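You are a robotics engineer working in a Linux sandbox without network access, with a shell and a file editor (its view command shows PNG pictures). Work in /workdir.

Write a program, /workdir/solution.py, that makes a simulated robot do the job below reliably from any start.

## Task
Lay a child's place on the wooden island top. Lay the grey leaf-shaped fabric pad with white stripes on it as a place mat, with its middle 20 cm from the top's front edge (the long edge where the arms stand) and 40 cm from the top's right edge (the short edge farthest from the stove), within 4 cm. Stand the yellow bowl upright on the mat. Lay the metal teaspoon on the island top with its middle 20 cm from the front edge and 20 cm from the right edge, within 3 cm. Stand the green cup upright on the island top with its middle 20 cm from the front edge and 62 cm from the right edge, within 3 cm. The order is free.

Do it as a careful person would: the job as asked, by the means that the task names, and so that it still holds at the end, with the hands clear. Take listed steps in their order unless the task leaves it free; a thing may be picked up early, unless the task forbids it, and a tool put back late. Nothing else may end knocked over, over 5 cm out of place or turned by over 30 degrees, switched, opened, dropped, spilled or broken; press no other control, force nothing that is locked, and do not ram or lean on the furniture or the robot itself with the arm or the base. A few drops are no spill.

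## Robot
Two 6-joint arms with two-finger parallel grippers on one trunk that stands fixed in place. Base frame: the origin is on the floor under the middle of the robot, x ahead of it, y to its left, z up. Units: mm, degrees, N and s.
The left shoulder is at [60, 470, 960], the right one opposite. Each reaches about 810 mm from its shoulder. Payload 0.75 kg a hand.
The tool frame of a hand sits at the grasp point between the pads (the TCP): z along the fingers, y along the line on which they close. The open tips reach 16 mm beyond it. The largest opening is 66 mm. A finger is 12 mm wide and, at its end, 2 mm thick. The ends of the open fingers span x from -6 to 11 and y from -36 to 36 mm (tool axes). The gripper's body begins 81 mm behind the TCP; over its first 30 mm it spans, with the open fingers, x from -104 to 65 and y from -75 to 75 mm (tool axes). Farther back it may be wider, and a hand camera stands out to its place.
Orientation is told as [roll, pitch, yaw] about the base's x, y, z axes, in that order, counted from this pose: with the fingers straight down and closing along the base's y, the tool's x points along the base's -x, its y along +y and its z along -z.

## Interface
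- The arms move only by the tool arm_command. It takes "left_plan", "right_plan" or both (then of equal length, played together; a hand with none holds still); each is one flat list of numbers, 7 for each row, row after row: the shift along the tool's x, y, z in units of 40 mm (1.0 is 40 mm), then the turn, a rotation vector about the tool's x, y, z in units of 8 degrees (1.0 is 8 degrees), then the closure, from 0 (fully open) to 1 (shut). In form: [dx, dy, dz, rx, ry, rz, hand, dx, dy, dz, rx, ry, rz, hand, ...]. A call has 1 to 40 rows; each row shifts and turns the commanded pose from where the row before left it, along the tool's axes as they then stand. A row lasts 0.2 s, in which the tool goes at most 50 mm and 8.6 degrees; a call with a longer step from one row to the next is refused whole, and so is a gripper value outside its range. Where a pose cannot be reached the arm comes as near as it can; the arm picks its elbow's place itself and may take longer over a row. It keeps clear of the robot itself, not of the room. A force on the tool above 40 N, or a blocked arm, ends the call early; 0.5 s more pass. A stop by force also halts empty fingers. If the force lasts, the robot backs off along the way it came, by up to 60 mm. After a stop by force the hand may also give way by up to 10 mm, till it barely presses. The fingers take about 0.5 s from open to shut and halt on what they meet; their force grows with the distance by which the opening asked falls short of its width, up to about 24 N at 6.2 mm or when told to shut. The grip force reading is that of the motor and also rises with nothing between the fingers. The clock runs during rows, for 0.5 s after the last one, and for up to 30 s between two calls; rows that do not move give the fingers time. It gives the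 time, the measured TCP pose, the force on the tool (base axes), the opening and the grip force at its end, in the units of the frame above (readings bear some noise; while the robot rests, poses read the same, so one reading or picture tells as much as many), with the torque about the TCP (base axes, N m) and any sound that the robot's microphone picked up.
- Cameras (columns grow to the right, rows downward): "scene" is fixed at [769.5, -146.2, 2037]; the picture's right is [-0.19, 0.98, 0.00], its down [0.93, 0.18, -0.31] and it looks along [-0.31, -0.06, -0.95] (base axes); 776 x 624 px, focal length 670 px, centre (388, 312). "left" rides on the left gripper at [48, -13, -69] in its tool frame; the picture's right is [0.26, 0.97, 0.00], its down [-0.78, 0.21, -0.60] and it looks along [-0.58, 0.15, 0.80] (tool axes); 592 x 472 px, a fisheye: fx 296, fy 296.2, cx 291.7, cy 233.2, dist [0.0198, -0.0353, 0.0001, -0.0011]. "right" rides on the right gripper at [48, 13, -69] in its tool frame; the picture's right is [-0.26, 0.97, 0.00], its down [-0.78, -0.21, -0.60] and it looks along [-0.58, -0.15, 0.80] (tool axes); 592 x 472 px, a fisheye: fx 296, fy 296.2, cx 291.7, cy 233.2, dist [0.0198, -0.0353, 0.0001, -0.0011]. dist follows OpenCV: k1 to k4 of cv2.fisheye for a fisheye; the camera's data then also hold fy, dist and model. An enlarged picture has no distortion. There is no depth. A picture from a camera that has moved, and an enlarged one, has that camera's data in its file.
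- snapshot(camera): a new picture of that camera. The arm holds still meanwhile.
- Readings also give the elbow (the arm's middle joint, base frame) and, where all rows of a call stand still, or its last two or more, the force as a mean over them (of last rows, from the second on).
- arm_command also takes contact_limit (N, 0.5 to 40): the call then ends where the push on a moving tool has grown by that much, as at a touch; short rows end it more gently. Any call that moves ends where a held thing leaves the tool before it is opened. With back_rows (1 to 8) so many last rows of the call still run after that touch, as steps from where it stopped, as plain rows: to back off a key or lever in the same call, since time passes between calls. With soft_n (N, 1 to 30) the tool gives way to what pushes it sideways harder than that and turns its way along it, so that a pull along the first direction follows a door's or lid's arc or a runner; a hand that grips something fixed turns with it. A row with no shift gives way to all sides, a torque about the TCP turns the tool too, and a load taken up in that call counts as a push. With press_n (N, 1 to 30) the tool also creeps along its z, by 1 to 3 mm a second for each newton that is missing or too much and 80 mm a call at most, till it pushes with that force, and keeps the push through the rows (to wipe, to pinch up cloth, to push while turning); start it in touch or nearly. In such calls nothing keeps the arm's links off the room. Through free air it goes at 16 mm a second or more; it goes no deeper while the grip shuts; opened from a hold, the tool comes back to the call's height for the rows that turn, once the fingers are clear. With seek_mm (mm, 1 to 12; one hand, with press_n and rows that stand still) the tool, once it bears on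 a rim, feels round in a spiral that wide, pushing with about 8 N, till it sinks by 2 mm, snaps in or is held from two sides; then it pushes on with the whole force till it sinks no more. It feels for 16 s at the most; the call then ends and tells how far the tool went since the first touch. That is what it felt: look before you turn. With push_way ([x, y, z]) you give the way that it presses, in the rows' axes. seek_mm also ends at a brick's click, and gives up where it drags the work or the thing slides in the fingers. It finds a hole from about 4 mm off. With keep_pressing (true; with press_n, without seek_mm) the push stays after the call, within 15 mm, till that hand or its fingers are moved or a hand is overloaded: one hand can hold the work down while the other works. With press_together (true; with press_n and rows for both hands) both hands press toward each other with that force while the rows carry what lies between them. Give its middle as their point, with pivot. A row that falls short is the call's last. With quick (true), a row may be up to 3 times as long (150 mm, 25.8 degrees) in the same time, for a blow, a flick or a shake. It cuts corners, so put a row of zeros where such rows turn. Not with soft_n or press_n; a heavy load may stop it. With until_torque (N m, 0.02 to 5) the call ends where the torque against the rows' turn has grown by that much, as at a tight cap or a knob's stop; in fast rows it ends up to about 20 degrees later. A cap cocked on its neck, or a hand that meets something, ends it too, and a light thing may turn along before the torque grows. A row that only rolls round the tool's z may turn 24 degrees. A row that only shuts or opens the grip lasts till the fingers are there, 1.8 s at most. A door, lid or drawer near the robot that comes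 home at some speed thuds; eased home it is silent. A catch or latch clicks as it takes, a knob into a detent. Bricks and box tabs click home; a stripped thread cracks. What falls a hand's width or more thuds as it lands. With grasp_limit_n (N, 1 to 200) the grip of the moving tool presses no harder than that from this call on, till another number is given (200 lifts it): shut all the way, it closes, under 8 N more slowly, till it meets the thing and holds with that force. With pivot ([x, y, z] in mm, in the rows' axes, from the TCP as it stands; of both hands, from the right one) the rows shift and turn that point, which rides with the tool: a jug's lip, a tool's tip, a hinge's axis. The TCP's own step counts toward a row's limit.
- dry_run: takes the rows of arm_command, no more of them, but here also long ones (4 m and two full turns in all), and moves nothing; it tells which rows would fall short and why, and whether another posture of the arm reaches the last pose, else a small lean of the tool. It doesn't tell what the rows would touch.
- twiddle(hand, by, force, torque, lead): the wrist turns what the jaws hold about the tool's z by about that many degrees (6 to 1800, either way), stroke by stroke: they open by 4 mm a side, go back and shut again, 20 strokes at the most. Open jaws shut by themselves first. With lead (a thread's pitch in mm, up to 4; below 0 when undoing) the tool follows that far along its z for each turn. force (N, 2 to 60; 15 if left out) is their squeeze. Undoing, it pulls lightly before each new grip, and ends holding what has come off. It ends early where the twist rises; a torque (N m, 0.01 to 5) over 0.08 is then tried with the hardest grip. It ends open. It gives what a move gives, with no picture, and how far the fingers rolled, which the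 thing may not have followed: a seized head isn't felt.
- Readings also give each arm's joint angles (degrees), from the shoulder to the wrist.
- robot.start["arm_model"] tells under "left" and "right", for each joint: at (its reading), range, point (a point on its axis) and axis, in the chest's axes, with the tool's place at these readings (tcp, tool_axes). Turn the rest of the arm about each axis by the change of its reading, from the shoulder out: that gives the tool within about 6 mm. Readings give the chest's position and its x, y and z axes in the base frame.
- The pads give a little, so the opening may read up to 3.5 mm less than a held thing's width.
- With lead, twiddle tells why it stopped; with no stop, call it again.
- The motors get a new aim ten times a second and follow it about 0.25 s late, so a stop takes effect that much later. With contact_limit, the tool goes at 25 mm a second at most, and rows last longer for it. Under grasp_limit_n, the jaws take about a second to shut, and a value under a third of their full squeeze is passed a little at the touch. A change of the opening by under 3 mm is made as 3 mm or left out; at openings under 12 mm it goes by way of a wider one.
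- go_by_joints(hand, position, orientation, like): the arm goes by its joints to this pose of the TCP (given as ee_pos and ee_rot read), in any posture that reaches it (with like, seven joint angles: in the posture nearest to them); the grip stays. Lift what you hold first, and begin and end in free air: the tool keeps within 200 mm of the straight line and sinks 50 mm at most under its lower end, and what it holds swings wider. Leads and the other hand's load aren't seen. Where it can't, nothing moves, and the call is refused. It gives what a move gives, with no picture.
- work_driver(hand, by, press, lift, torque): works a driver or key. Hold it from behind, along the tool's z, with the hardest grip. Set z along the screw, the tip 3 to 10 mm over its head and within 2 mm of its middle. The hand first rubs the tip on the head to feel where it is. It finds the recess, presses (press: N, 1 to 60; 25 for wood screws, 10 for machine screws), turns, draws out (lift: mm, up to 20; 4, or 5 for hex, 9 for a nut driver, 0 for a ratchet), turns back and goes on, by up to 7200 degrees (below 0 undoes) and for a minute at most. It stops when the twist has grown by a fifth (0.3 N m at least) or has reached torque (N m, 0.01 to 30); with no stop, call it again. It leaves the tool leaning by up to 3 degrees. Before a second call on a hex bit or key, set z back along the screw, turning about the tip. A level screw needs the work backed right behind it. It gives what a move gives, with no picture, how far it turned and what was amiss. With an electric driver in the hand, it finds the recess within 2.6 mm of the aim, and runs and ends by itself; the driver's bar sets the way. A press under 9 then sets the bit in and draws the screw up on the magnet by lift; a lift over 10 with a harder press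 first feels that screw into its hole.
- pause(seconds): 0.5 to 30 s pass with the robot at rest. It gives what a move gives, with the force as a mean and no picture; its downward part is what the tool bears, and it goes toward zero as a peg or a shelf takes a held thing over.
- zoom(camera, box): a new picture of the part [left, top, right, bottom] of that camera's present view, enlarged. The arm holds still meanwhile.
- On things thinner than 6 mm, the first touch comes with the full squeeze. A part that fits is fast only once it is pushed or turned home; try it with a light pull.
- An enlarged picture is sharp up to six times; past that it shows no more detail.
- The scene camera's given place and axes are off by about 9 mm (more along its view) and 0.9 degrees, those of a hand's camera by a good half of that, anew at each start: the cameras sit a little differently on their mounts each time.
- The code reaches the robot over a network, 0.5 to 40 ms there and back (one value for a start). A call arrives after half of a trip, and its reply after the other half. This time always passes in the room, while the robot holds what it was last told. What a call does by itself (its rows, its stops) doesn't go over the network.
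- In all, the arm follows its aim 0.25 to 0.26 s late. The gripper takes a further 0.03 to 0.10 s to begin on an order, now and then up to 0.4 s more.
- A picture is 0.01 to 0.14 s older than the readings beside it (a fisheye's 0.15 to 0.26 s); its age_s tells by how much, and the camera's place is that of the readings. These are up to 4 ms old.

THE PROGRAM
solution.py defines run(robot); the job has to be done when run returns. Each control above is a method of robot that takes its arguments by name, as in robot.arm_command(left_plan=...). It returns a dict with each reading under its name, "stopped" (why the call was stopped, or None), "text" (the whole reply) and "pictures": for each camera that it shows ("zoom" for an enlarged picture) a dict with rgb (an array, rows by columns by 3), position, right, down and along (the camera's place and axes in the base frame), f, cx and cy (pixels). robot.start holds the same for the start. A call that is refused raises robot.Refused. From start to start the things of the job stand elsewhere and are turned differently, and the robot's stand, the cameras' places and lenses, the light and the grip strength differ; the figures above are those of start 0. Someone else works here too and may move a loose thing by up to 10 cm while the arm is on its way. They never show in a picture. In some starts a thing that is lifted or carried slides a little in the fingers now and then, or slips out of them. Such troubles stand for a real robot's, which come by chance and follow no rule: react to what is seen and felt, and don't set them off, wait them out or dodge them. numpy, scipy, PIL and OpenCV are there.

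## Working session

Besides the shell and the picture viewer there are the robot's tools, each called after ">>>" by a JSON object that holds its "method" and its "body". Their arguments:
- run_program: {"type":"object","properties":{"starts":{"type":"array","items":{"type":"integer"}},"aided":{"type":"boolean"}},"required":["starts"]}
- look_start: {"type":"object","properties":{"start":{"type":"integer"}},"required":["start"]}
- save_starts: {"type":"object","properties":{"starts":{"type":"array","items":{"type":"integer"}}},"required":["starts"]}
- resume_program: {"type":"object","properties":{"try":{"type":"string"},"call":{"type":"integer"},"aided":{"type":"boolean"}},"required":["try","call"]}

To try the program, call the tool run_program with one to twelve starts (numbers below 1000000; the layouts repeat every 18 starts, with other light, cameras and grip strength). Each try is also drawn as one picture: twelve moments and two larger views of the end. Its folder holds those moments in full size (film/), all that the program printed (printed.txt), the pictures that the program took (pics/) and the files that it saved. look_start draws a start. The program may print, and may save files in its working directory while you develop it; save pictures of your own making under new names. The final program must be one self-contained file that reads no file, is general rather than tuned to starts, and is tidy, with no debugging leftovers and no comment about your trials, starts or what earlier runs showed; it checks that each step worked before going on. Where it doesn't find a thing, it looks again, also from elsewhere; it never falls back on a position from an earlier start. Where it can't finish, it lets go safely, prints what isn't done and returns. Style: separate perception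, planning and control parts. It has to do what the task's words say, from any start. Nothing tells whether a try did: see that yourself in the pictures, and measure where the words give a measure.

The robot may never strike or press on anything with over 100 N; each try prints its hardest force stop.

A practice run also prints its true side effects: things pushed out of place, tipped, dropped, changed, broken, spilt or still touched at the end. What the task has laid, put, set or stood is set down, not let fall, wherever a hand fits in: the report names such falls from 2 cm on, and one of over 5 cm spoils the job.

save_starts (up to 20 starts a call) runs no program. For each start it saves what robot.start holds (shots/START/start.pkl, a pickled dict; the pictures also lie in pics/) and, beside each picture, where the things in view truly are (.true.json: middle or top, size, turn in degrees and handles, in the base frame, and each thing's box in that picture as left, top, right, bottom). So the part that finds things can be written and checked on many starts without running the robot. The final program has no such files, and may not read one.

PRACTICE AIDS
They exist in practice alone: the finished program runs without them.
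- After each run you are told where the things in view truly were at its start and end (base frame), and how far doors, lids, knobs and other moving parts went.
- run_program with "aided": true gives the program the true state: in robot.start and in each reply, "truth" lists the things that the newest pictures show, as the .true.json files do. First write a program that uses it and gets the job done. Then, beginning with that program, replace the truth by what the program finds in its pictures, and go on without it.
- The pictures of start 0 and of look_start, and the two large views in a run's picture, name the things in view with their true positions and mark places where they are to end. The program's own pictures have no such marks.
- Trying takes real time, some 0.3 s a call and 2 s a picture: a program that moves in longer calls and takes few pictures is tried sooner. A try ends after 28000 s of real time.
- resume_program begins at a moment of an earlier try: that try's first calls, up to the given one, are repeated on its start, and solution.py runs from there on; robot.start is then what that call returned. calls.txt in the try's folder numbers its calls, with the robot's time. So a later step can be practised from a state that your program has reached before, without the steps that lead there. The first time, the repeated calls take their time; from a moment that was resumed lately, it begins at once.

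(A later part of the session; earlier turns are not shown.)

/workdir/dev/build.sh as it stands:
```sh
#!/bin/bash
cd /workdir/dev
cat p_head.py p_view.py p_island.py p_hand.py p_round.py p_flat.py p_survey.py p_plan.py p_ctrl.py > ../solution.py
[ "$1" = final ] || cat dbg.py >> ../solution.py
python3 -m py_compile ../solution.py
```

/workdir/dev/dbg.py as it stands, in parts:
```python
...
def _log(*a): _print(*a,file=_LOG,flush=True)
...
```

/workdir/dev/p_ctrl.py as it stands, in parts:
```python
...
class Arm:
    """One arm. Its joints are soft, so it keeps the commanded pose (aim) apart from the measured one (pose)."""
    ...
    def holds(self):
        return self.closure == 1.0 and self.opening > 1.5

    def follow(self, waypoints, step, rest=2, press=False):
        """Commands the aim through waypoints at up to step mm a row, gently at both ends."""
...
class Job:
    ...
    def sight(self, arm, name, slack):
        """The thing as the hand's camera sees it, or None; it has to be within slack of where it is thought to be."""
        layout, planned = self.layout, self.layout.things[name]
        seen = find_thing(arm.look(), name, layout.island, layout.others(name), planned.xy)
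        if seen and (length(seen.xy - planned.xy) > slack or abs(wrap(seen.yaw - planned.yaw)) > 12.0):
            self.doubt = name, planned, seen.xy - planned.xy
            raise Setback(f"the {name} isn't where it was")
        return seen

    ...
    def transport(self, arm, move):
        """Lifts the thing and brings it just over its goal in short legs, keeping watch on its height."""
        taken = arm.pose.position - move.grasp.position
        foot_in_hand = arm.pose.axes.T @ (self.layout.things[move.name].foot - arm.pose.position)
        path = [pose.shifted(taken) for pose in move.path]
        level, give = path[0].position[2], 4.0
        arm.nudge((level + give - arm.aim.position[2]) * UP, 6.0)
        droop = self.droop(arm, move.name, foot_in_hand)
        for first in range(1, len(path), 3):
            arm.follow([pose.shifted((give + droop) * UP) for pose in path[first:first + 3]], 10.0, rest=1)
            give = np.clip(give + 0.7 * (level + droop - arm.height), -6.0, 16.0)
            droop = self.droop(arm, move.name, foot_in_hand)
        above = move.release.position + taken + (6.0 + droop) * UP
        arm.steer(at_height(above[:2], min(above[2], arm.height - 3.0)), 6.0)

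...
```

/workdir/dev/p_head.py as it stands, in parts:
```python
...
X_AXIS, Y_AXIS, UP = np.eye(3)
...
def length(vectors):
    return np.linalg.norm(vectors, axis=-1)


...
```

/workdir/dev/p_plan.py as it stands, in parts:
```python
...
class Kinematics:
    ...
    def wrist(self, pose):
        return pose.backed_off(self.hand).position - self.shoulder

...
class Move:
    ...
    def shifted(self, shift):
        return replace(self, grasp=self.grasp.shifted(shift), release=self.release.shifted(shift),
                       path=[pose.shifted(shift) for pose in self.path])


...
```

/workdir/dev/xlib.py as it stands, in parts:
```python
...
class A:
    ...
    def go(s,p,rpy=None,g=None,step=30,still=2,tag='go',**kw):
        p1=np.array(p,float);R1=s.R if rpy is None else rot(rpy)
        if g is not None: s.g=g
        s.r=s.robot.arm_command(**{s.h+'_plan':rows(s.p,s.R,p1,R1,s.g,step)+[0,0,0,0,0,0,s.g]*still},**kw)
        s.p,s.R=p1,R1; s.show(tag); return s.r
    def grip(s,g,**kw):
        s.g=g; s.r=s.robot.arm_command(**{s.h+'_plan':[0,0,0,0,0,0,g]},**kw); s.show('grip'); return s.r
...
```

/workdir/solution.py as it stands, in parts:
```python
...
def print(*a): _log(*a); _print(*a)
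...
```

```bash
cd /workdir; python3 dev/summ.py -h runs/009_start*
```

```text
== runs/009_start2
  @3 mat/r (-17,8|.57) (-17,2|.42) (-17,0|.34)
  @18 spoon/r (-4,12|.79) [spoon MOVED [-41  86   0] @22 d188->115] (11,-19|.69) !Starting over with the spoon: the spoon isn't where it was.
  @26 spoon/r (-7,12|.75) (-5,7|.70) (-5,8|.70)
  @54 bowl/l (4,9|.00) (5,3|.92) (6,2|.83) h10t2:exp+0,see+4l6 h12t2:exp+0,see+3l6 h17t1:exp+1,see+4l6 h20t1:exp+2,see+4l6 h15t1:exp+2,see+5l6
  @84 bowl/r (-7,7|.99) (-4,4|.71) (-3,3|.79) h25t2:exp+0,see+8l4 h23t3:exp+0,see+8l3 h27t3:exp-0,see+6l4 h35t3:exp-0,see+6l3 h46t2:exp-0,see+8l3
  @114 cup/l (-0,10|.00) (0,7|.96) (0,8|.88) h16t2:exp-1,see-0l2 h23t3:exp-1,see-0l1 h20t3:exp-1,see+0l1 h17t3:exp-2,see-1l2 h18t3:exp-2,see-1l1
  end: bowl on mat [-8  6 31] tilts {'mat': '89', 'bowl': '6', 'spoon': '0', 'cup': '0'}
== runs/009_start4
  @3 mat/r (-24,2|.57) (-22,-10|.37) (-22,-11|.31)
  @18 bowl/l (9,-6|.99) (2,-6|.92) (2,-6|.83) !Starting over with the bowl: the fingers missed the bowl.
  @34 bowl/l (8,-7|.00) (2,-7|.92) (1,-7|.83) !Starting over with the bowl: the fingers missed the bowl.
  @50 bowl/l (9,-6|.00) (3,-6|.92) (1,-6|.83) !Starting over with the bowl: the fingers missed the bowl.
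  @66 bowl/l (9,-6|.00) (2,-6|.92) (1,-6|.83) !Starting over with the bowl: the fingers missed the bowl.
  @82 bowl/l (11,-6|.99) (3,-6|.92) (2,-6|.83) !Starting over with the bowl: the fingers missed the bowl.
  @98 bowl/l (9,-7|.00) (2,-7|.92) (1,-7|.83) !Starting over with the bowl: the fingers missed the bowl.
  @114 bowl/l (10,-7|.00) (3,-6|.92) (2,-7|.83) !Starting over with the bowl: the fingers missed the bowl.
  @130 bowl/l (10,-7|.00) (3,-7|.92) (2,-7|.83) !Starting over with the bowl: the fingers missed the bowl.
  @146 spoon/r (-13,7|.78) (-7,3|.70) (-6,2|.73) !Starting over with the spoon: the spoon has slipped out.
  @166 spoon/r (-12,6|.68) (-6,2|.66) (-4,2|.58)
  @194 bowl/l (9,-9|.99) (2,-9|.88) (0,-8|.83) !Starting over with the bowl: the fingers missed the bowl.
  @210 bowl/l (7,-10|.00) (1,-9|.92) (0,-8|.83) !Starting over with the bowl: the fingers missed the bowl.
  @226 bowl/l (8,-9|.00) (2,-9|.92) (1,-8|.83) !Starting over with the bowl: the fingers missed the bowl.
  @242 bowl/l (7,-9|.00) (0,-8|.92) (-0,-8|.83) !Starting over with the bowl: the fingers missed the bowl.
  @258 bowl/l (8,-9|.00) (1,-9|.92) (0,-8|.83) !Starting over with the bowl: the fingers missed the bowl.
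  @274 bowl/l (7,-10|.96) (1,-9|.92) (0,-8|.83) !Starting over with the bowl: the fingers missed the bowl.
  @290 bowl/l (8,-9|.00) (1,-8|.92) (-0,-8|.83) !Starting over with the bowl: the fingers missed the bowl.
  @306 bowl/l (8,-10|.00) (1,-9|.92) (-0,-8|.83) !Starting over with the bowl: the fingers missed the bowl.
  @322 bowl/l (8,-10|.00) (1,-9|.92) (0,-8|.83) !Starting over with the bowl: the fingers missed the bowl.
  @338 bowl/l (7,-8|.96) (1,-8|.92) (-0,-8|.83) !Starting over with the bowl: the fingers missed the bowl.
  @354 bowl/l (7,-8|.00) (1,-8|.92) (0,-7|.83) !Starting over with the bowl: the fingers missed the bowl.
  @370 bowl/l (7,-9|.00) (1,-8|.92) (-0,-8|.83) !Starting over with the bowl: the fingers missed the bowl.
  @386 bowl/l (8,-9|.00) (1,-8|.92) (0,-8|.83) !Starting over with the bowl: the fingers missed the bowl. !Not done: the bowl is 210 mm from its goal. !Not done: the cup is 153 mm from its goal.
  end: bowl on mat [-64 200  14] tilts {'mat': '89', 'bowl': '0', 'spoon': '18', 'cup': '0'}
== runs/009_start5
  @3 mat/r (-2,5|.66) (-5,2|.43) (-5,1|.30)
  @18 cup/l (14,-4|.00) (7,-6|.88) (4,-8|.83) h11t1:exp+0,see+5l5 h19t2:exp+0,see+3l1 h17t2:exp+0,see+3l2 h17t1:exp+0,see+1l3 h16t1:exp+0,see+1l4
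  @48 spoon/r (6,8|.74) (2,6|.76) (0,9|.70)
  @76 bowl/l (11,-8|.00) (4,-7|.83) (1,-8|.83) h10t3:exp+1,see+8l1 h22t2:exp+1,see+6l1 h17t2:exp+0,see+5l1 h14t2:exp+0,see+5l1 h16t2:exp+1,see+5l1
  @106 bowl/r (-0,12|.83) (-3,8|.75) (-4,6|.62) h23t1:exp-0,see+6l3 h16t2:exp+0,see+6l3 h28t2:exp-1,see+4l4 h30t2:exp-1,see+6l3 h32t2:exp-2,see+6l2
  end: bowl on mat [-12   3  32] tilts {'mat': '89', 'bowl': '6', 'spoon': '0', 'cup': '0'}
== runs/009_start6
  @3 mat/r (-6,-21|.54) (-12,-14|.33) (-15,-14|.25)
  @18 bowl/l (-22,-20|.65) (-16,-10|.00) (-14,-6|.92) h29t11:exp-6,see-6l8 h46t11:exp-3,see-2l7 h38t10:exp+0,see+1l7 h33t9:exp+4,see+4l9 h32t8:exp+7,see+6l9
  @48 cup/l (-8,-23|.00) (-8,-17|.92) (-7,-16|.88) h17t4:exp-1,see-0l1 h23t4:exp-1,see-0l2 h19t4:exp-0,see-0l2 h18t3:exp-1,see-0l2 h18t3:exp-1,see-0l2
  @78 spoon/r (11,-18|.64) [spoon MOVED [90 15  0] @82 d186->115] (67,-77|.35) !Starting over with the spoon: the spoon isn't where it was.
  @86 spoon/r (9,-18|.68) (4,-13|.70) (3,-13|.62)
  @114 spoon/r (14,-11|.71) (6,-3|.70) (4,-2|.59)
  end: bowl on mat [-28 -12  29] tilts {'mat': '88', 'bowl': '7', 'spoon': '18', 'cup': '0'}
== runs/009_start7
  @3 mat/r (-16,-20|.52) (-22,-20|.26) !Starting over with the mat: the mat isn't where it was.
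  @11 mat/r (-19,-22|.54) (-23,-21|.26) (-22,-20|.23)
  @26 bowl/r (7,-8|.99) [bowl MOVED [-28 -48   0] @30 d218->74] (3,-4|.71) !Starting over with the bowl: the bowl isn't where it was.
  @34 bowl/r (6,-10|.96) (0,-4|.83) (1,-4|.79) h22t2:exp-2,see-5l5 h11t1:exp-2,see-5l4 h23t1:exp-2,see-6l4 h26t2:exp-3,see-5l4 h29t2:exp-3,see-5l3
  @64 cup/l (12,-0|.00) (9,-2|.92) (7,-2|.88) h15t2:exp-1,see+5l4 h22t2:exp-0,see+5l4 h18t2:exp-1,see+5l4 h16t2:exp-0,see+5l4 h17t2:exp-0,see+5l4
  @94 spoon/r (7,-10|.82) (4,-6|.75) (3,-5|.70)
  end: bowl on mat [-14  -1  32] tilts {'mat': '92', 'bowl': '4', 'spoon': '18', 'cup': '0'}
== runs/009_start8
  @3 mat/r (-14,3|.66) (-13,-2|.44) (-13,-4|.33)
  @18 bowl/l (-0,13|.99) (1,10|.96) (1,10|.83) h27t2:exp-2,see+1l3 h41t3:exp-2,see-1l3 h38t4:exp-4,see-1l2 h34t4:exp+0,see-0l1 h34t4:exp+0,see+0l1
  @48 cup/l (-6,8|.00) (-4,7|.96) (-4,6|.88) h13t1:exp+0,see+3l3 h20t0:exp+1,see+3l2 h17t0:exp+0,see+2l2 h17t0:exp+0,see+2l2 h15t1:exp+1,see+3l2
  @78 spoon/r (1,8|.74) (-1,6|.69) (-1,5|.75)
  end: bowl on mat [-4 -3 31] tilts {'mat': '92', 'bowl': '7', 'spoon': '0', 'cup': '0'}
```

```bash
cd /workdir; sed -n '/^  .18 /,/^  .34 /p' runs/009_start4/log.txt | cut -c1-170; sed -n '/^  .152 /,/^  .166 /p' runs/009_start4/log.txt | cut -c1-150;  for d in runs/00[89]_start*; do f=$d/log.txt; [ -f $f ] || f=$d/printed.txt; echo $d $(grep -E "grip<take" $f | awk 'NR%2==0' | grep -oE "w\S+ g\S+" | head -6); done
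```

```text
  .18 scene holder[466,7,914]t89y88 bowl[383,211,928]t0y-161 teaspoon[287,-175,912]t0y90 cup[345,342,948]t0y106
  see mat scene [443.   -4.3 905. ] yaw0 lean[0. 0.] sup0.78
  see bowl scene [369.6 202.  905. ] yaw0 lean[ 0. -0.] sup0.96
  see cup scene [329.2 333.9 905. ] yaw0 lean[-0.  0.] sup1.00
  see spoon scene [ 276.  -183.3  905. ] yaw93 lean[0. 0.] sup0.71
MOVE bowl left grasp [314.7 202.  944.3] z[ 2.9 -0.  -9.6] release [404.1  34.6 962.3] z[ 2.1 -2.1 -9.6] post [array([230.,  56.,  28.]), array([73., 66., 82.])]
  .19 t43.0 l travel<approach n9 [277.5, 204.7, 1101.9] [16.7, 0.0, -89.9] F[-7.8, 11.0, -8.4] w66.1 g0.0 
  .20 left holder[466,7,914]t89y88 bowl[383,211,928]t0y-161 teaspoon[287,-175,912]t0y90 cup[345,342,948]t0y106
  see bowl hand [392.2 204.8 914. ] yaw0 lean[-2.  -4.2] sup0.99
  .21 t45.6 l approach n10 [297.1, 201.1, 1003.9] [17.3, -0.7, -90.3] F[0.6, -2.9, 7.6] w66.1 g0.1 
  .22 left holder[466,7,914]t89y88 bowl[383,211,928]t0y-161 teaspoon[287,-175,912]t0y90 cup[345,342,948]t0y106
  see bowl hand [385.1 204.5 911.2] yaw0 lean[-1.9 -3.9] sup0.92
  .23 t48.0 l steer<approach n9 [319.0, 205.5, 979.5] [17.7, -0.7, -90.2] F[-0.1, -3.4, 7.2] w33.8 g0.1 
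  .24 left holder[466,7,914]t89y88 bowl[383,211,928]t0y-161 teaspoon[287,-175,912]t0y90 cup[345,342,948]t0y106
  see bowl hand [384.6 204.6 910. ] yaw0 lean[-1.5 -3.9] sup0.83
  .25 t50.1 l steer<take n7 [322.7, 204.2, 960.2] [17.6, -0.6, -90.5] F[0.0, -3.0, 7.2] w33.8 g0.1 
  .26 t51.8 l steer<take n6 [327.3, 205.9, 945.1] [17.6, -0.6, -90.5] F[0.9, -3.2, 8.0] w33.8 g0.1 
  .27 t52.7 l grip<take n1 [327.6, 206.3, 944.5] [17.5, -0.6, -90.3] F[-2.3, 0.8, 4.0] w1.9 g32.7 
  .28 t53.4 l grip<take n1 [327.6, 206.3, 944.5] [17.5, -0.6, -90.2] F[-1.5, 2.5, 4.1] w1.5 g33.4 
  .29 t54.3 l grip<let_go n1 [327.8, 206.5, 944.5] [17.5, -0.6, -90.3] F[-2.3, 1.0, 2.9] w33.8 g0.1 
  .30 t55.0 l grip<let_go n1 [327.8, 206.5, 944.5] [17.5, -0.6, -90.3] F[-1.4, 1.6, 2.5] w33.8 g0.2 
Starting over with the bowl: the fingers missed the bowl.
  .31 t56.9 l rise<park n7 [311.1, 211.0, 983.9] [16.3, 1.1, -90.1] F[0.5, 1.4, -10.8] w33.8 g0.0 
  .32 t58.8 l rise<park n7 [296.7, 207.4, 1090.4] [16.4, 1.0, -90.0] F[0.1, 1.8, -9.2] w33.8 g0.0 
  .33 t61.1 l travel<park n9 [141.1, 219.6, 1119.3] [0.6, 0.2, -72.2] F[5.2, -13.1, 9.0] w65.7 g0.0 
  .34 scene holder[466,7,914]t89y88 bowl[383,208,928]t0y-165 teaspoon[287,-175,912]t0y90 cup[345,342,948]t0y106
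  .152 right holder[466,7,914]t89y88 bowl[391,208,928]t0y-165 teaspoon[287,-175,912]t0y90 cup[345,342,948]t0y106
  see spoon hand [ 280.8 -172.5  905. ] yaw87 lean[0. 0.] sup0.73
  .153 t230.6 r steer<take n7 [279.3, -171.6, 934.8] [-0.4, 1.3, 93.0] F[0.2, -0.3, 7.0] w30.0 g0.0 
  .154 t231.7 r steer<take n3 [279.0, -172.1, 927.0] [-0.4, 1.2, 93.1] F[1.1, 0.5, 6.8] w30.0 g0.1 
  .155 t233.6 r touch_down<take n7 [279.5, -171.7, 922.4] [-0.4, 1.2, 93.1] F[5.4, 4.9, 16.3] w30.0 g1.0 
  .156 t235.2 r touch_down<take n5 [279.4, -171.8, 922.5] [-0.4, 1.2, 93.1] F[-1.5, -2.9, 6.6] w30.0 g0.1 
  .157 t236.3 r take n3 [278.3, -173.2, 922.7] [-0.1, 1.6, 93.1] F[-2.9, -5.4, -3.2] w30.0 g0.0 
  .158 t237.2 r grip<take n1 [278.3, -173.1, 922.7] [-0.1, 1.6, 93.0] F[0.2, 0.2, 3.5] w4.6 g33.1 
  .159 t237.9 r grip<take n1 [278.3, -173.1, 922.7] [-0.1, 1.6, 93.0] F[0.8, 1.2, 4.0] w4.6 g33.1 
  .160 t240.2 r transport n9 [277.9, -173.4, 936.3] [0.9, 2.8, 93.0] F[1.0, 0.1, -9.2] w1.5 g32.7 
  .161 t241.1 r grip<let_go n1 [278.0, -173.1, 937.8] [1.0, 2.9, 93.0] F[0.9, 0.3, -9.0] w30.4 g0.0 
  .162 t241.8 r grip<let_go n1 [278.0, -173.1, 937.8] [1.0, 2.9, 93.0] F[0.4, 0.3, -9.4] w30.4 g0.1 
Starting over with the spoon: the spoon has slipped out.
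  .163 t243.7 r rise<park n7 [279.5, -170.4, 991.5] [1.0, 3.0, 92.9] F[2.2, 1.2, -8.4] w30.4 g0.0 
  .164 t245.6 r rise<park n7 [278.0, -167.7, 1098.8] [0.6, 2.5, 92.8] F[-1.7, -2.7, -8.7] w30.4 g0.1 
  .165 t247.9 r travel<park n9 [136.5, -220.2, 1123.3] [-1.0, 1.6, 72.1] F[4.4, 11.6, 4.3] w66.1 g0.1 
  .166 scene holder[466,7,914]t89y88 bowl[391,208,928]t0y-165 teaspoon[327,-187,910]t155y67 cup[345,342,948]t0y106
runs/008_start0 w2.9 g24.1 w4.2 g23.9 w4.5 g24.1
runs/008_start1 w4.6 g33.4 w2.4 g32.9 w4.6 g33.2
runs/008_start2 w2.0 g33.5 w1.7 g33.1 w3.3 g32.6
runs/008_start3 w4.6 g33.0 w1.7 g33.1 w5.6 g33.5
runs/009_start2 w5.0 g32.7 w1.7 g33.3 w1.7 g32.8 w3.0 g33.3
runs/009_start4 w1.5 g33.4 w1.5 g33.2 w1.5 g32.6 w1.5 g33.3 w1.5 g33.2 w1.5 g32.8
runs/009_start5 w2.4 g23.4 w5.2 g23.2 w3.4 g22.9 w2.0 g23.3
runs/009_start6 w2.5 g33.3 w3.9 g33.1 w5.6 g32.5 w4.7 g32.6
runs/009_start7 w3.4 g32.7 w3.0 g33.5 w5.2 g32.8
runs/009_start8 w1.8 g33.1 w3.8 g32.9 w4.9 g33.6
```

```bash
cd /workdir; grep -nE " (237\.9|240\.2|241\.1) s" runs/009_start4/calls.txt; cat dev/xlib.py > solution.py; cat >> solution.py <<'E'
def run(robot):
    a=A(robot,'right'); b=A(robot,'left')
    r=robot.snapshot(camera='right'); print([(t['centre'],t.get('tilt'),t['yaw']) for t in r['truth'] if t['name']=='teaspoon'])
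    a.grip(1); a.grip(1)
    b.grip(1); b.grip(1); b.grip(1); b.grip(.5); b.grip(1); b.grip(1,grasp_limit_n=15); b.grip(.5); b.grip(1); b.grip(1)
    a.grip(.5); a.go(a.p+[0,0,50]); a.grip(1); a.grip(1)
E
```

```text
159:159 237.9 s arm_command
160:160 240.2 s arm_command
161:161 241.1 s arm_command
```

>>> {"method": "resume_program", "body": {"try": "009_start4", "call": 160, "aided": true}}

```text
start 4: the program ran to its end; ended at 254 s after 16 calls; force stops 0; side effects: none; picture: runs/010_start4/film.png
truly, at the start (base frame, mm): pot holder middle [490.0, -150.0, 914.0], turned 90.0 degrees; island top top [510.0, 10.0, 905.0], turned 90.0 degrees; toddler bowl middle [383.0, 211.0, 928.0], turned -161.0 degrees; teaspoon middle [287.0, -175.0, 912.0], turned 90.0 degrees; toddler cup middle [345.0, 342.0, 948.0], turned 106.0 degrees; baby bottle middle [442.0, 515.0, 980.0], turned -30.0 degrees; toddler cup middle [680.0, 60.0, 948.0], turned 90.0 degrees
truly, at the end (base frame, mm): pot holder middle [466.0, 7.0, 914.0], turned 88.0 degrees; island top top [510.0, 10.0, 905.0], turned 90.0 degrees; toddler bowl middle [391.0, 208.0, 928.0], turned -165.0 degrees; teaspoon middle [299.0, -181.0, 912.0], turned 83.0 degrees; toddler cup middle [345.0, 342.0, 948.0], turned 106.0 degrees; baby bottle middle [442.0, 515.0, 980.0], turned -30.0 degrees
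[([285.0, -176.0, 932.0], 89, 85.0)]
grip t 240.9 cmd [ 277.8 -173.3  936.1] [277.8, -173.3, 936.1] [0.9, 2.8, 93.0] F [1.1, 1.27, -9.45] w 1.5 32.8 
grip t 241.7 cmd [ 277.8 -173.3  936.1] [277.8, -173.3, 936.1] [0.9, 2.8, 93.0] F [1.1, 1.14, -9.42] w 1.5 32.9 
grip t 242.8 cmd [ 140.7  219.8 1117.8] [139.8, 219.6, 1117.4] [0.4, -0.4, -71.5] F [4.58, -11.57, 7.0] w 0.0 25.7 
grip t 243.5 cmd [ 140.7  219.8 1117.8] [139.8, 219.6, 1117.4] [0.4, -0.4, -71.5] F [3.66, -11.3, 6.0] w 0.0 25.6 
grip t 244.2 cmd [ 140.7  219.8 1117.8] [139.8, 219.6, 1117.4] [0.4, -0.4, -71.5] F [3.75, -11.41, 6.05] w 0.0 26.3 
grip t 245.1 cmd [ 140.7  219.8 1117.8] [139.8, 219.6, 1117.4] [0.4, -0.5, -71.5] F [4.17, -11.58, 6.0] w 33.1 0.1 
grip t 246.0 cmd [ 140.7  219.8 1117.8] [139.8, 219.7, 1117.5] [0.4, -0.5, -71.5] F [4.25, -11.39, 6.08] w 0.0 25.3 
grip t 246.7 cmd [ 140.7  219.8 1117.8] [139.8, 219.7, 1117.5] [0.4, -0.5, -71.5] F [3.99, -11.32, 6.31] w 0.0 25.8 
grip t 247.6 cmd [ 140.7  219.8 1117.8] [139.8, 219.7, 1117.6] [0.4, -0.5, -71.5] F [4.24, -11.35, 6.25] w 33.1 0.1 
grip t 249.7 cmd [ 140.7  219.8 1117.8] [139.7, 220.0, 1117.3] [0.4, -0.4, -71.5] F [4.18, -9.53, 4.62] w 0.0 18.8 
grip t 250.4 cmd [ 140.7  219.8 1117.8] [139.7, 220.0, 1117.3] [0.4, -0.4, -71.5] F [3.79, -8.33, 3.86] w 0.0 18.4 
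grip t 251.3 cmd [ 277.8 -173.3  936.1] [277.7, -173.0, 937.8] [1.0, 2.9, 93.0] F [1.26, 0.13, -9.19] w 33.4 0.1 
go t 252.7 cmd [ 277.8 -173.3  986.1] [277.6, -173.5, 985.8] [1.0, 3.0, 92.8] F [1.31, 0.95, -8.16] w 33.4 0.0 
grip t 253.6 cmd [ 277.8 -173.3  986.1] [277.2, -173.3, 987.7] [0.9, 2.8, 93.0] F [4.32, 5.15, -4.57] w 0.0 22.6 
grip t 254.3 cmd [ 277.8 -173.3  986.1] [277.2, -173.3, 987.7] [0.9, 2.8, 93.0] F [5.8, 6.82, -2.65] w 0.0 22.9
```

```bash
cd /workdir; ls runs | tr '\n' ' '; wc -l dev/p_ctrl.py; sed -n '/^  .34 /,/^  .60 /p' runs/009_start7/log.txt | grep -E "MOVE|transport|let_go|grip<take" | cut -c1-190; sed -n '/^  .106 /,/^  .132 /p' runs/009_start5/log.txt | grep -E "MOVE|transport|let_go|grip<take" | cut -c1-190
```

```text
002_start0 003_start0 006_start0 007_start0 008_start0 008_start1 008_start2 008_start3 009_start2 009_start4 009_start5 009_start6 009_start7 009_start8 010_start4 347 dev/p_ctrl.py
MOVE bowl right grasp [352.4  26.8 944.4] z[ 2.2  2.8 -9.3] release [ 493.9 -119.2  962.3] z[ 2.2  2.8 -9.3] post [array([73., 59., 64.]), array([83., 60., 37.])]
  .43 t84.8 r grip<take n1 [361.0, 45.8, 945.7] [15.6, -12.5, -3.1] F[-11.4, -20.6, 1.1] w3.4 g32.9 
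  .44 t85.5 r grip<take n1 [361.0, 45.8, 945.7] [15.6, -12.5, -3.1] F[-11.2, -20.9, 0.6] w3.4 g32.7 
  .45 t87.9 r transport n9 [361.4, 45.3, 966.2] [15.1, -12.4, -3.2] F[-12.0, -20.2, -6.2] w3.4 g33.2 
  .47 t90.3 r transport n9 [395.0, 10.0, 956.2] [13.7, -11.5, -2.8] F[11.5, 18.8, 0.5] w3.4 g33.1 
  .49 t92.8 r transport n9 [430.9, -25.2, 967.7] [13.9, -11.3, -2.9] F[17.6, 23.4, 2.5] w3.4 g33.2 
  .51 t95.2 r transport n9 [466.6, -61.3, 969.7] [14.2, -11.1, -2.9] F[14.7, 15.5, 0.2] w3.4 g33.1 
  .53 t97.7 r transport n9 [501.0, -98.7, 973.0] [14.5, -11.1, -3.0] F[-5.4, -3.6, -7.6] w3.4 g33.1 
  .55 t99.0 r steer<transport n3 [502.5, -100.2, 973.1] [14.6, -11.1, -2.9] F[3.6, 3.2, -1.1] w3.4 g32.7 
  .56 t100.9 r touch_down<let_go n7 [504.9, -100.1, 959.8] [15.3, -11.8, -3.1] F[15.3, 12.7, 7.4] w3.4 g33.2 
  .57 t102.4 r touch_down<let_go n5 [505.4, -100.3, 959.0] [15.5, -11.9, -3.3] F[10.5, 8.0, 5.9] w3.5 g33.1 
  .58 t103.6 r let_go n3 [505.3, -100.2, 959.0] [15.5, -11.9, -3.3] F[6.9, 6.2, 1.1] w3.5 g32.5 
  .59 t104.5 r grip<let_go n1 [504.7, -101.0, 958.7] [15.3, -11.7, -3.2] F[1.4, 1.1, -1.0] w34.6 g0.2 
  .60 t105.2 r grip<let_go n1 [504.7, -101.0, 958.7] [15.3, -11.7, -3.2] F[1.7, 1.6, -1.7] w34.6 g0.0 
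MOVE bowl right grasp [394.7  24.2 944.3] z[ 3.6  3.7 -8.6] release [ 521.4 -106.8  962.3] z[ 3.6  3.7 -8.6] post [array([85., 46., 51.]), array([90., 48., 22.])]
  .115 t179.8 r grip<take n1 [387.5, 37.6, 947.8] [18.2, -24.3, 7.1] F[-11.7, -19.3, 0.7] w2.0 g23.2 
  .116 t180.5 r grip<take n1 [387.5, 37.7, 947.8] [18.2, -24.3, 7.1] F[-9.5, -15.9, 0.1] w2.0 g23.3 
  .117 t183.0 r transport n10 [388.7, 37.5, 971.4] [17.3, -23.7, 7.5] F[-9.4, -13.2, -7.9] w2.0 g23.4 
  .119 t185.3 r transport n8 [416.7, 6.1, 964.9] [16.9, -23.3, 7.6] F[12.9, 19.7, 1.7] w2.0 g23.0 
  .121 t187.5 r transport n8 [448.3, -27.6, 975.6] [17.1, -23.1, 7.6] F[16.6, 21.1, 2.3] w2.0 g22.8 
  .123 t189.8 r transport n8 [480.9, -60.5, 977.3] [17.3, -23.0, 7.5] F[14.9, 14.7, 1.4] w2.0 g22.6 
  .125 t192.0 r transport n8 [511.1, -95.6, 978.2] [17.6, -22.8, 7.4] F[-4.0, -3.1, -7.2] w2.0 g23.3 
  .127 t193.5 r steer<transport n4 [514.0, -93.8, 984.1] [18.1, -23.6, 7.2] F[-13.7, -10.4, -3.8] w2.0 g23.4 
  .128 t195.4 r touch_down<let_go n7 [517.2, -91.3, 973.5] [18.8, -24.8, 6.9] F[3.4, 4.1, 6.8] w2.0 g22.7 
  .129 t196.9 r touch_down<let_go n5 [517.6, -91.2, 963.2] [19.1, -25.0, 6.7] F[3.6, 2.3, 8.6] w2.0 g23.4 
  .130 t198.4 r touch_down<let_go n5 [517.8, -91.1, 963.1] [19.2, -25.1, 6.7] F[4.1, 3.9, 9.1] w2.0 g23.3 
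  .131 t199.5 r let_go n3 [517.8, -91.2, 963.1] [19.2, -25.1, 6.7] F[2.6, 2.9, 4.6] w2.0 g23.6 
  .132 t200.4 r grip<let_go n1 [516.9, -91.8, 961.0] [19.0, -24.7, 6.8] F[-0.8, -0.7, 3.2] w33.9 g0.1 
```

```bash
cd /workdir; for s in 7 5 4; do echo start $s; grep -E " r (travel|approach|steer<approach)" runs/009_start$s/log.txt | cut -c1-100 | head -17; done
```

```text
start 7
  .2 t9.4 r travel<park n25 [140.9, -218.0, 1112.9] [-1.0, 1.6, 72.0] F[4.2, 12.5, 7.6] w66.0 g0.1 
  .4 t14.9 r travel<approach n16 [483.8, -241.4, 1095.0] [-1.1, -28.9, 37.3] F[-10.6, -3.9, -4.6] w6
  .6 t17.6 r approach n10 [508.3, -228.8, 986.3] [-1.2, -29.7, 37.1] F[1.9, 0.7, 6.0] w66.0 g0.0 
  .10 t24.6 r travel<park n15 [141.5, -217.5, 1111.0] [-0.8, 1.8, 72.1] F[5.4, 12.4, 6.9] w66.0 g0.1
  .12 t29.7 r travel<approach n15 [463.5, -256.6, 1100.9] [-1.1, -29.8, 37.2] F[-10.0, -3.7, -2.3] w
  .14 t32.3 r approach n10 [489.3, -244.0, 988.4] [-1.2, -29.9, 36.9] F[0.9, -0.3, 6.3] w66.0 g0.0 
  .16 t34.5 r steer<approach n8 [496.7, -237.3, 966.2] [-1.2, -29.8, 37.0] F[-0.9, -1.5, 5.3] w66.0 
  .25 t54.9 r travel<park n15 [138.7, -220.8, 1109.9] [-1.2, 1.6, 71.8] F[3.9, 11.6, 6.7] w66.0 g0.1
  .27 t59.9 r travel<approach n14 [342.9, 15.9, 1092.8] [17.2, -25.1, 8.0] F[1.8, 4.1, 6.2] w66.0 g0
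  .29 t62.6 r approach n10 [372.4, 56.6, 985.7] [17.2, -25.0, 8.1] F[-6.0, -10.1, 1.7] w66.0 g0.1 
  .33 t69.5 r travel<park n14 [141.0, -217.9, 1113.7] [-1.1, 1.3, 71.9] F[5.0, 9.6, 5.5] w66.0 g0.1 
  .35 t75.0 r travel<approach n15 [319.6, -11.4, 1091.7] [15.7, -12.8, -3.1] F[-10.7, -19.8, -11.3] 
  .37 t77.7 r approach n10 [338.1, 11.6, 991.4] [16.1, -13.0, -3.2] F[0.3, 2.2, 5.3] w66.0 g0.0 
  .39 t80.2 r steer<approach n9 [352.4, 33.8, 970.3] [15.7, -12.6, -3.2] F[-7.5, -13.3, -2.3] w34.0 
  .63 t112.8 r travel<park n16 [141.7, -215.9, 1133.6] [-0.9, 2.0, 71.7] F[2.8, 10.3, 5.3] w66.0 g0.
  .95 t157.4 r travel<approach n12 [350.8, -274.2, 1100.4] [-0.1, 1.0, 91.5] F[-12.9, -7.5, -8.5] w6
  .97 t160.6 r approach n11 [355.4, -273.5, 980.4] [-0.6, 0.6, 91.6] F[0.5, 1.5, 6.8] w66.0 g0.1 
start 5
  .2 t7.5 r travel<park n15 [141.3, -221.6, 1118.7] [-0.3, 0.4, 71.6] F[4.6, 11.4, 9.0] w65.9 g0.0 
  .4 t12.8 r travel<approach n15 [468.0, -250.2, 1099.4] [0.4, -29.7, 37.3] F[-14.8, -6.5, -8.7] w65
  .6 t15.3 r approach n10 [493.6, -232.6, 992.0] [0.3, -30.5, 37.0] F[3.8, 1.9, 7.1] w65.9 g0.1 
  .8 t17.7 r steer<approach n9 [511.1, -213.6, 959.6] [0.6, -29.6, 37.0] F[-14.9, -7.6, -2.8] w65.9 
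  .17 t37.9 r travel<park n16 [140.6, -218.2, 1105.1] [-0.3, -0.1, 71.7] F[4.8, 11.4, 6.1] w65.9 g0.
  .49 t83.7 r travel<approach n11 [345.9, -282.0, 1101.7] [0.1, 0.3, 91.8] F[-11.0, -7.0, -11.0] w65
  .51 t86.9 r approach n11 [349.3, -279.7, 983.0] [-0.5, -0.1, 91.9] F[2.4, 0.7, 6.8] w65.9 g0.0 
  .53 t89.7 r steer<approach n9 [344.3, -265.9, 954.1] [-0.7, -0.3, 92.0] F[3.3, 1.4, 6.7] w30.0 g0.
  .75 t126.5 r travel<park n15 [141.2, -225.2, 1122.8] [-0.4, 0.5, 71.7] F[5.3, 11.3, 8.1] w65.9 g0.
  .107 t170.2 r travel<approach n14 [352.6, -19.1, 1098.3] [18.0, -24.4, 7.4] F[-10.9, -18.2, -12.3]
  .109 t172.9 r approach n10 [372.3, 4.0, 997.7] [18.6, -24.8, 7.0] F[1.6, 4.6, 7.1] w65.9 g0.1 
  .111 t175.1 r steer<approach n8 [379.7, 19.5, 970.9] [18.2, -24.3, 7.0] F[-10.4, -18.1, -3.7] w34.
  .136 t208.5 r travel<park n16 [143.2, -220.0, 1119.6] [-0.2, 0.4, 71.6] F[5.1, 11.8, 7.0] w65.9 g0
start 4
  .2 t9.2 r travel<park n24 [139.2, -220.4, 1110.1] [-1.0, 1.8, 71.8] F[4.4, 9.5, 3.4] w66.1 g0.0 
  .4 t14.3 r travel<approach n14 [415.6, -198.1, 1095.0] [-0.7, -28.7, 46.4] F[-11.8, -6.8, -5.4] w6
  .6 t16.8 r approach n10 [438.3, -179.9, 984.8] [-1.3, -29.7, 46.5] F[0.1, 0.1, 6.9] w66.1 g0.1 
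  .8 t18.8 r steer<approach n7 [447.9, -177.5, 960.5] [-1.1, -28.9, 46.7] F[-11.3, -6.6, -0.1] w66.1
  .17 t38.8 r travel<park n15 [140.2, -216.4, 1111.5] [-1.0, 1.7, 71.8] F[4.8, 11.7, 5.3] w66.1 g0.0
  .147 t222.5 r travel<approach n9 [285.0, -180.8, 1095.1] [-0.3, 1.4, 92.8] F[-9.0, -10.3, -8.4] w6
  .149 t225.7 r approach n11 [286.2, -183.7, 975.3] [-0.6, 1.0, 93.0] F[0.2, 1.5, 6.5] w66.1 g0.1 
  .151 t228.2 r steer<approach n8 [282.3, -174.1, 954.5] [-0.4, 1.3, 93.0] F[0.6, -1.2, 6.3] w30.0 g
  .165 t247.9 r travel<park n9 [136.5, -220.2, 1123.3] [-1.0, 1.6, 72.1] F[4.4, 11.6, 4.3] w66.1 g0.
  .167 t252.2 r travel<approach n11 [320.3, -186.9, 1095.7] [-0.9, 1.3, 64.9] F[-9.7, -9.1, -6.9] w6
  .169 t255.3 r approach n11 [322.5, -188.3, 975.3] [-1.0, 1.1, 65.1] F[1.8, 1.6, 6.2] w66.1 g0.0 
  .171 t257.7 r steer<approach n7 [322.7, -188.0, 954.3] [-0.8, 1.0, 64.6] F[1.5, 0.3, 6.3] w30.0 g0
  .193 t293.6 r travel<park n15 [142.5, -219.1, 1122.0] [-1.1, 2.0, 71.4] F[4.3, 13.0, 6.3] w65.7 g0
```

```bash
cd /workdir/dev; cat > edit.py <<'E'
def sub(f,a,b):
    s=open(f).read(); assert s.count(a)==1,(f,s.count(a),a); open(f,'w').write(s.replace(a,b))
E
python3 - <<'E'
from edit import sub
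sub('p_ctrl.py','self.opening > 1.5','self.opening > 0.6')
sub('p_ctrl.py','''        for first in range(1, len(path), 3):
            arm.follow([pose.shifted((give + droop) * UP) for pose in path[first:first + 3]], 10.0, rest=1)
            give = np.clip(give + 0.7 * (level + droop - arm.height), -6.0, 16.0)
''','''        for first, end in itertools.pairwise((1, 2, 3, 5, 7, 10, len(path))):
            arm.follow([pose.shifted((give + droop) * UP) for pose in path[first:end]], 10.0, rest=1)
            give = np.clip(give + 0.8 * (level + droop - arm.height), -15.0, 45.0)
''')
sub('p_ctrl.py','level, give = path[0].position[2], 4.0','level, give = path[0].position[2], 8.0')
sub('p_ctrl.py','''        if seen and (length(seen.xy''','''        slack += 12.0 * (name == "mat")
        if seen and (length(seen.xy''')
open('dbg.py','a').write('''
_follow=Arm.follow
def _follow2(self,*a,**k):
    _follow(self,*a,**k); w=self.kinematics.wrist(self.aim)
    _log(f'    lag {self.pose.position-self.aim.position} r {length(w[:2]):.0f} h {w[2]:.0f}')
Arm.follow=_follow2
''')
E
python3 -c "import sys,itertools;print(sys.version, hasattr(itertools,'pairwise'))"; ./build.sh
```

```text
3.13.15 (main, Aug  5 2026, 12:25:43) [GCC 15.3.0] True
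```

>>> {"method": "run_program", "body": {"starts": [4,7,9,10,11,12,13,14], "aided": true}}

```text
start 4: the program ran to its end; ended at 174 s after 116 calls; force stops 0; side effects: none; picture: runs/011_start4/film.png
truly, at the start (base frame, mm): pot holder middle [490.0, -150.0, 914.0], turned 90.0 degrees; island top top [510.0, 10.0, 905.0], turned 90.0 degrees; toddler bowl middle [383.0, 211.0, 928.0], turned -161.0 degrees; teaspoon middle [287.0, -175.0, 912.0], turned 90.0 degrees; toddler cup middle [345.0, 342.0, 948.0], turned 106.0 degrees; baby bottle middle [442.0, 515.0, 980.0], turned -30.0 degrees; toddler cup middle [680.0, 60.0, 948.0], turned 90.0 degrees
truly, at the end (base frame, mm): pot holder middle [466.0, 6.0, 914.0], turned 86.0 degrees; island top top [510.0, 10.0, 905.0], turned 90.0 degrees; toddler bowl middle [453.0, -1.0, 945.0], turned 149.0 degrees; teaspoon middle [438.0, -194.0, 912.0], turned -16.0 degrees; toddler cup middle [454.0, 234.0, 948.0], turned 114.0 degrees; baby bottle middle [442.0, 515.0, 980.0], turned -30.0 degrees
Done: the mat is 10 mm from its goal.
Done: the bowl is 8 mm from its goal.
Done: the cup is 6 mm from its goal.
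Done: the spoon is 10 mm from its goal.

start 7: the program ran to its end; ended at 182 s after 117 calls; force stops 0; side effects: none; picture: runs/011_start7/film.png
truly, at the start (base frame, mm): pot holder middle [540.0, -200.0, 914.0], turned 90.0 degrees; island top top [560.0, -40.0, 905.0], turned 90.0 degrees; toddler bowl middle [390.0, 150.0, 928.0], turned 90.0 degrees; teaspoon middle [348.0, -270.0, 912.0], turned 90.0 degrees; toddler cup middle [454.0, 269.0, 948.0], turned -163.0 degrees; baby bottle middle [492.0, 465.0, 980.0], turned -30.0 degrees
truly, at the end (base frame, mm): pot holder middle [517.0, -43.0, 914.0], turned 89.0 degrees; island top top [560.0, -40.0, 905.0], turned 90.0 degrees; toddler bowl middle [512.0, -44.0, 945.0], turned 85.0 degrees; teaspoon middle [510.0, -246.0, 912.0], turned -3.0 degrees; toddler cup middle [504.0, 176.0, 948.0], turned 166.0 degrees
Done: the mat is 3 mm from its goal.
Done: the bowl is 12 mm from its goal.
Done: the cup is 4 mm from its goal.
Done: the spoon is 13 mm from its goal.

start 9: the program ran to its end; ended at 176 s after 116 calls; force stops 0; side effects: none; picture: runs/011_start9/film.png
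truly, at the start (base frame, mm): pot holder middle [490.0, -200.0, 914.0], turned 90.0 degrees; island top top [510.0, -40.0, 905.0], turned 90.0 degrees; toddler bowl middle [447.0, 154.0, 928.0], turned -82.0 degrees; teaspoon middle [282.0, -218.0, 912.0], turned 90.0 degrees; toddler cup middle [383.0, 299.0, 948.0], turned 82.0 degrees
truly, at the end (base frame, mm): pot holder middle [467.0, -52.0, 914.0], turned 90.0 degrees; island top top [510.0, -40.0, 905.0], turned 90.0 degrees; toddler bowl middle [456.0, -49.0, 946.0], turned -120.0 degrees; teaspoon middle [463.0, -241.0, 912.0], turned 0.0 degrees; toddler cup middle [455.0, 179.0, 948.0], turned -14.0 degrees; baby bottle middle [442.0, 465.0, 980.0], turned -30.0 degrees
Done: the mat is 8 mm from its goal.
Done: the bowl is 4 mm from its goal.
Done: the cup is 4 mm from its goal.
Done: the spoon is 14 mm from its goal.

start 10: the program ran to its end; ended at 188 s after 124 calls; force stops 0; side effects: none; picture: runs/011_start10/film.png
truly, at the start (base frame, mm): pot holder middle [491.0, -149.0, 914.0], turned 90.0 degrees; island top top [510.0, 10.0, 905.0], turned 90.0 degrees; toddler bowl middle [340.0, 200.0, 928.0], turned 90.0 degrees; teaspoon middle [301.0, -265.0, 912.0], turned 90.0 degrees; toddler cup middle [314.0, 330.0, 948.0], turned -165.0 degrees; toddler cup middle [680.0, 60.0, 948.0], turned 90.0 degrees
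truly, at the end (base frame, mm): pot holder middle [473.0, -4.0, 915.0], turned 82.0 degrees; island top top [510.0, 10.0, 905.0], turned 90.0 degrees; toddler bowl middle [442.0, -7.0, 944.0], turned 22.0 degrees; teaspoon middle [445.0, -197.0, 912.0], turned -1.0 degrees; toddler cup middle [451.0, 220.0, 948.0], turned -166.0 degrees; baby bottle middle [442.0, 515.0, 980.0], turned -30.0 degrees
Starting over with the cup: the cup isn't where it was.
Done: the mat is 13 mm from its goal.
Done: the bowl is 22 mm from its goal.
Done: the cup is 8 mm from its goal.
Done: the spoon is 7 mm from its goal.

start 11: the program ran to its end; ended at 234 s after 159 calls; force stops 0; side effects: none; picture: runs/011_start11/film.png
truly, at the start (base frame, mm): pot holder middle [491.0, -249.0, 914.0], turned 90.0 degrees; island top top [510.0, -90.0, 905.0], turned 90.0 degrees; toddler bowl middle [329.0, 117.0, 928.0], turned 1.0 degrees; teaspoon middle [283.0, -381.0, 912.0], turned 90.0 degrees; toddler cup middle [458.0, 246.0, 948.0], turned 169.0 degrees; baby bottle middle [442.0, 415.0, 980.0], turned -30.0 degrees; toddler cup middle [680.0, -40.0, 948.0], turned 90.0 degrees
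truly, at the end (base frame, mm): pot holder middle [465.0, -90.0, 915.0], turned 90.0 degrees; island top top [510.0, -90.0, 905.0], turned 90.0 degrees; toddler bowl middle [448.0, -88.0, 946.0], turned -2.0 degrees; teaspoon middle [445.0, -280.0, 912.0], turned 0.0 degrees; toddler cup middle [453.0, 126.0, 948.0], turned 103.0 degrees; baby bottle middle [442.0, 415.0, 980.0], turned -30.0 degrees; baby bottle middle [440.0, 510.0, 1000.0], turned -150.0 degrees; bottle teat ring middle [513.0, 408.0, 940.0], turned 90.0 degrees
Starting over with the bowl: the bowl isn't where it was.
Done: the mat is 9 mm from its goal.
Done: the bowl is 12 mm from its goal.
Done: the cup is 5 mm from its goal.
Done: the spoon is 9 mm from its goal.

start 12: the program ran to its end; ended at 193 s after 126 calls; force stops 0; side effects: none; picture: runs/011_start12/film.png
truly, at the start (base frame, mm): pot holder middle [490.0, -200.0, 914.0], turned 90.0 degrees; island top top [510.0, -40.0, 905.0], turned 90.0 degrees; toddler bowl middle [381.0, 161.0, 928.0], turned 96.0 degrees; teaspoon middle [296.0, -214.0, 912.0], turned 90.0 degrees; toddler cup middle [394.0, 290.0, 948.0], turned -87.0 degrees
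truly, at the end (base frame, mm): pot holder middle [462.0, -43.0, 914.0], turned 90.0 degrees; island top top [510.0, -40.0, 905.0], turned 90.0 degrees; toddler bowl middle [452.0, -41.0, 946.0], turned 60.0 degrees; teaspoon middle [456.0, -235.0, 912.0], turned 21.0 degrees; toddler cup middle [451.0, 179.0, 948.0], turned -103.0 degrees; baby bottle middle [442.0, 465.0, 980.0], turned -30.0 degrees
Starting over with the spoon: the spoon isn't where it was.
Done: the mat is 6 mm from its goal.
Done: the bowl is 8 mm from its goal.
Done: the cup is 3 mm from its goal.
Done: the spoon is 10 mm from its goal.

start 13: the program ran to its end; ended at 261 s after 175 calls; force stops 0; side effects: none; picture: runs/011_start13/film.png
truly, at the start (base frame, mm): pot holder middle [541.0, -249.0, 914.0], turned 90.0 degrees; island top top [560.0, -90.0, 905.0], turned 90.0 degrees; toddler bowl middle [443.0, 110.0, 928.0], turned -173.0 degrees; teaspoon middle [356.0, -314.0, 912.0], turned 90.0 degrees; toddler cup middle [347.0, 230.0, 948.0], turned -96.0 degrees; baby bottle middle [492.0, 415.0, 980.0], turned -30.0 degrees
truly, at the end (base frame, mm): pot holder middle [516.0, -95.0, 914.0], turned 90.0 degrees; island top top [560.0, -90.0, 905.0], turned 90.0 degrees; toddler bowl middle [500.0, -89.0, 945.0], turned 168.0 degrees; teaspoon middle [496.0, -302.0, 912.0], turned -13.0 degrees; toddler cup middle [500.0, 127.0, 948.0], turned -99.0 degrees; baby bottle middle [492.0, 415.0, 980.0], turned -30.0 degrees
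Starting over with the spoon: the right arm stopped (stopped in row 6 (right hand): the held thing left the tool; the commanded pose is now the measured one).
Done: the mat is 5 mm from its goal.
Done: the bowl is 8 mm from its goal.
Done: the cup is 2 mm from its goal.
Done: the spoon is 12 mm from its goal.

start 14: the program ran to its end; ended at 278 s after 187 calls; force stops 0; side effects: none; picture: runs/011_start14/film.png
truly, at the start (base frame, mm): pot holder middle [541.0, -199.0, 914.0], turned 90.0 degrees; island top top [560.0, -40.0, 905.0], turned 90.0 degrees; toddler bowl middle [397.0, 180.0, 928.0], turned -52.0 degrees; teaspoon middle [342.0, -237.0, 912.0], turned 90.0 degrees; toddler cup middle [549.0, 237.0, 948.0], turned 159.0 degrees; baby bottle middle [492.0, 465.0, 980.0], turned -30.0 degrees
truly, at the end (base frame, mm): pot holder middle [515.0, -44.0, 914.0], turned 89.0 degrees; toddler bowl middle [508.0, -44.0, 945.0], turned -39.0 degrees; teaspoon middle [498.0, -238.0, 912.0], turned 1.0 degrees; toddler cup middle [499.0, 180.0, 948.0], turned 161.0 degrees; baby bottle middle [492.0, 465.0, 980.0], turned -30.0 degrees
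Starting over with the cup: the cup isn't where it was.
Done: the mat is 3 mm from its goal.
Done: the bowl is 9 mm from its goal.
Done: the cup is 3 mm from its goal.
Done: the spoon is 2 mm from its goal.
```

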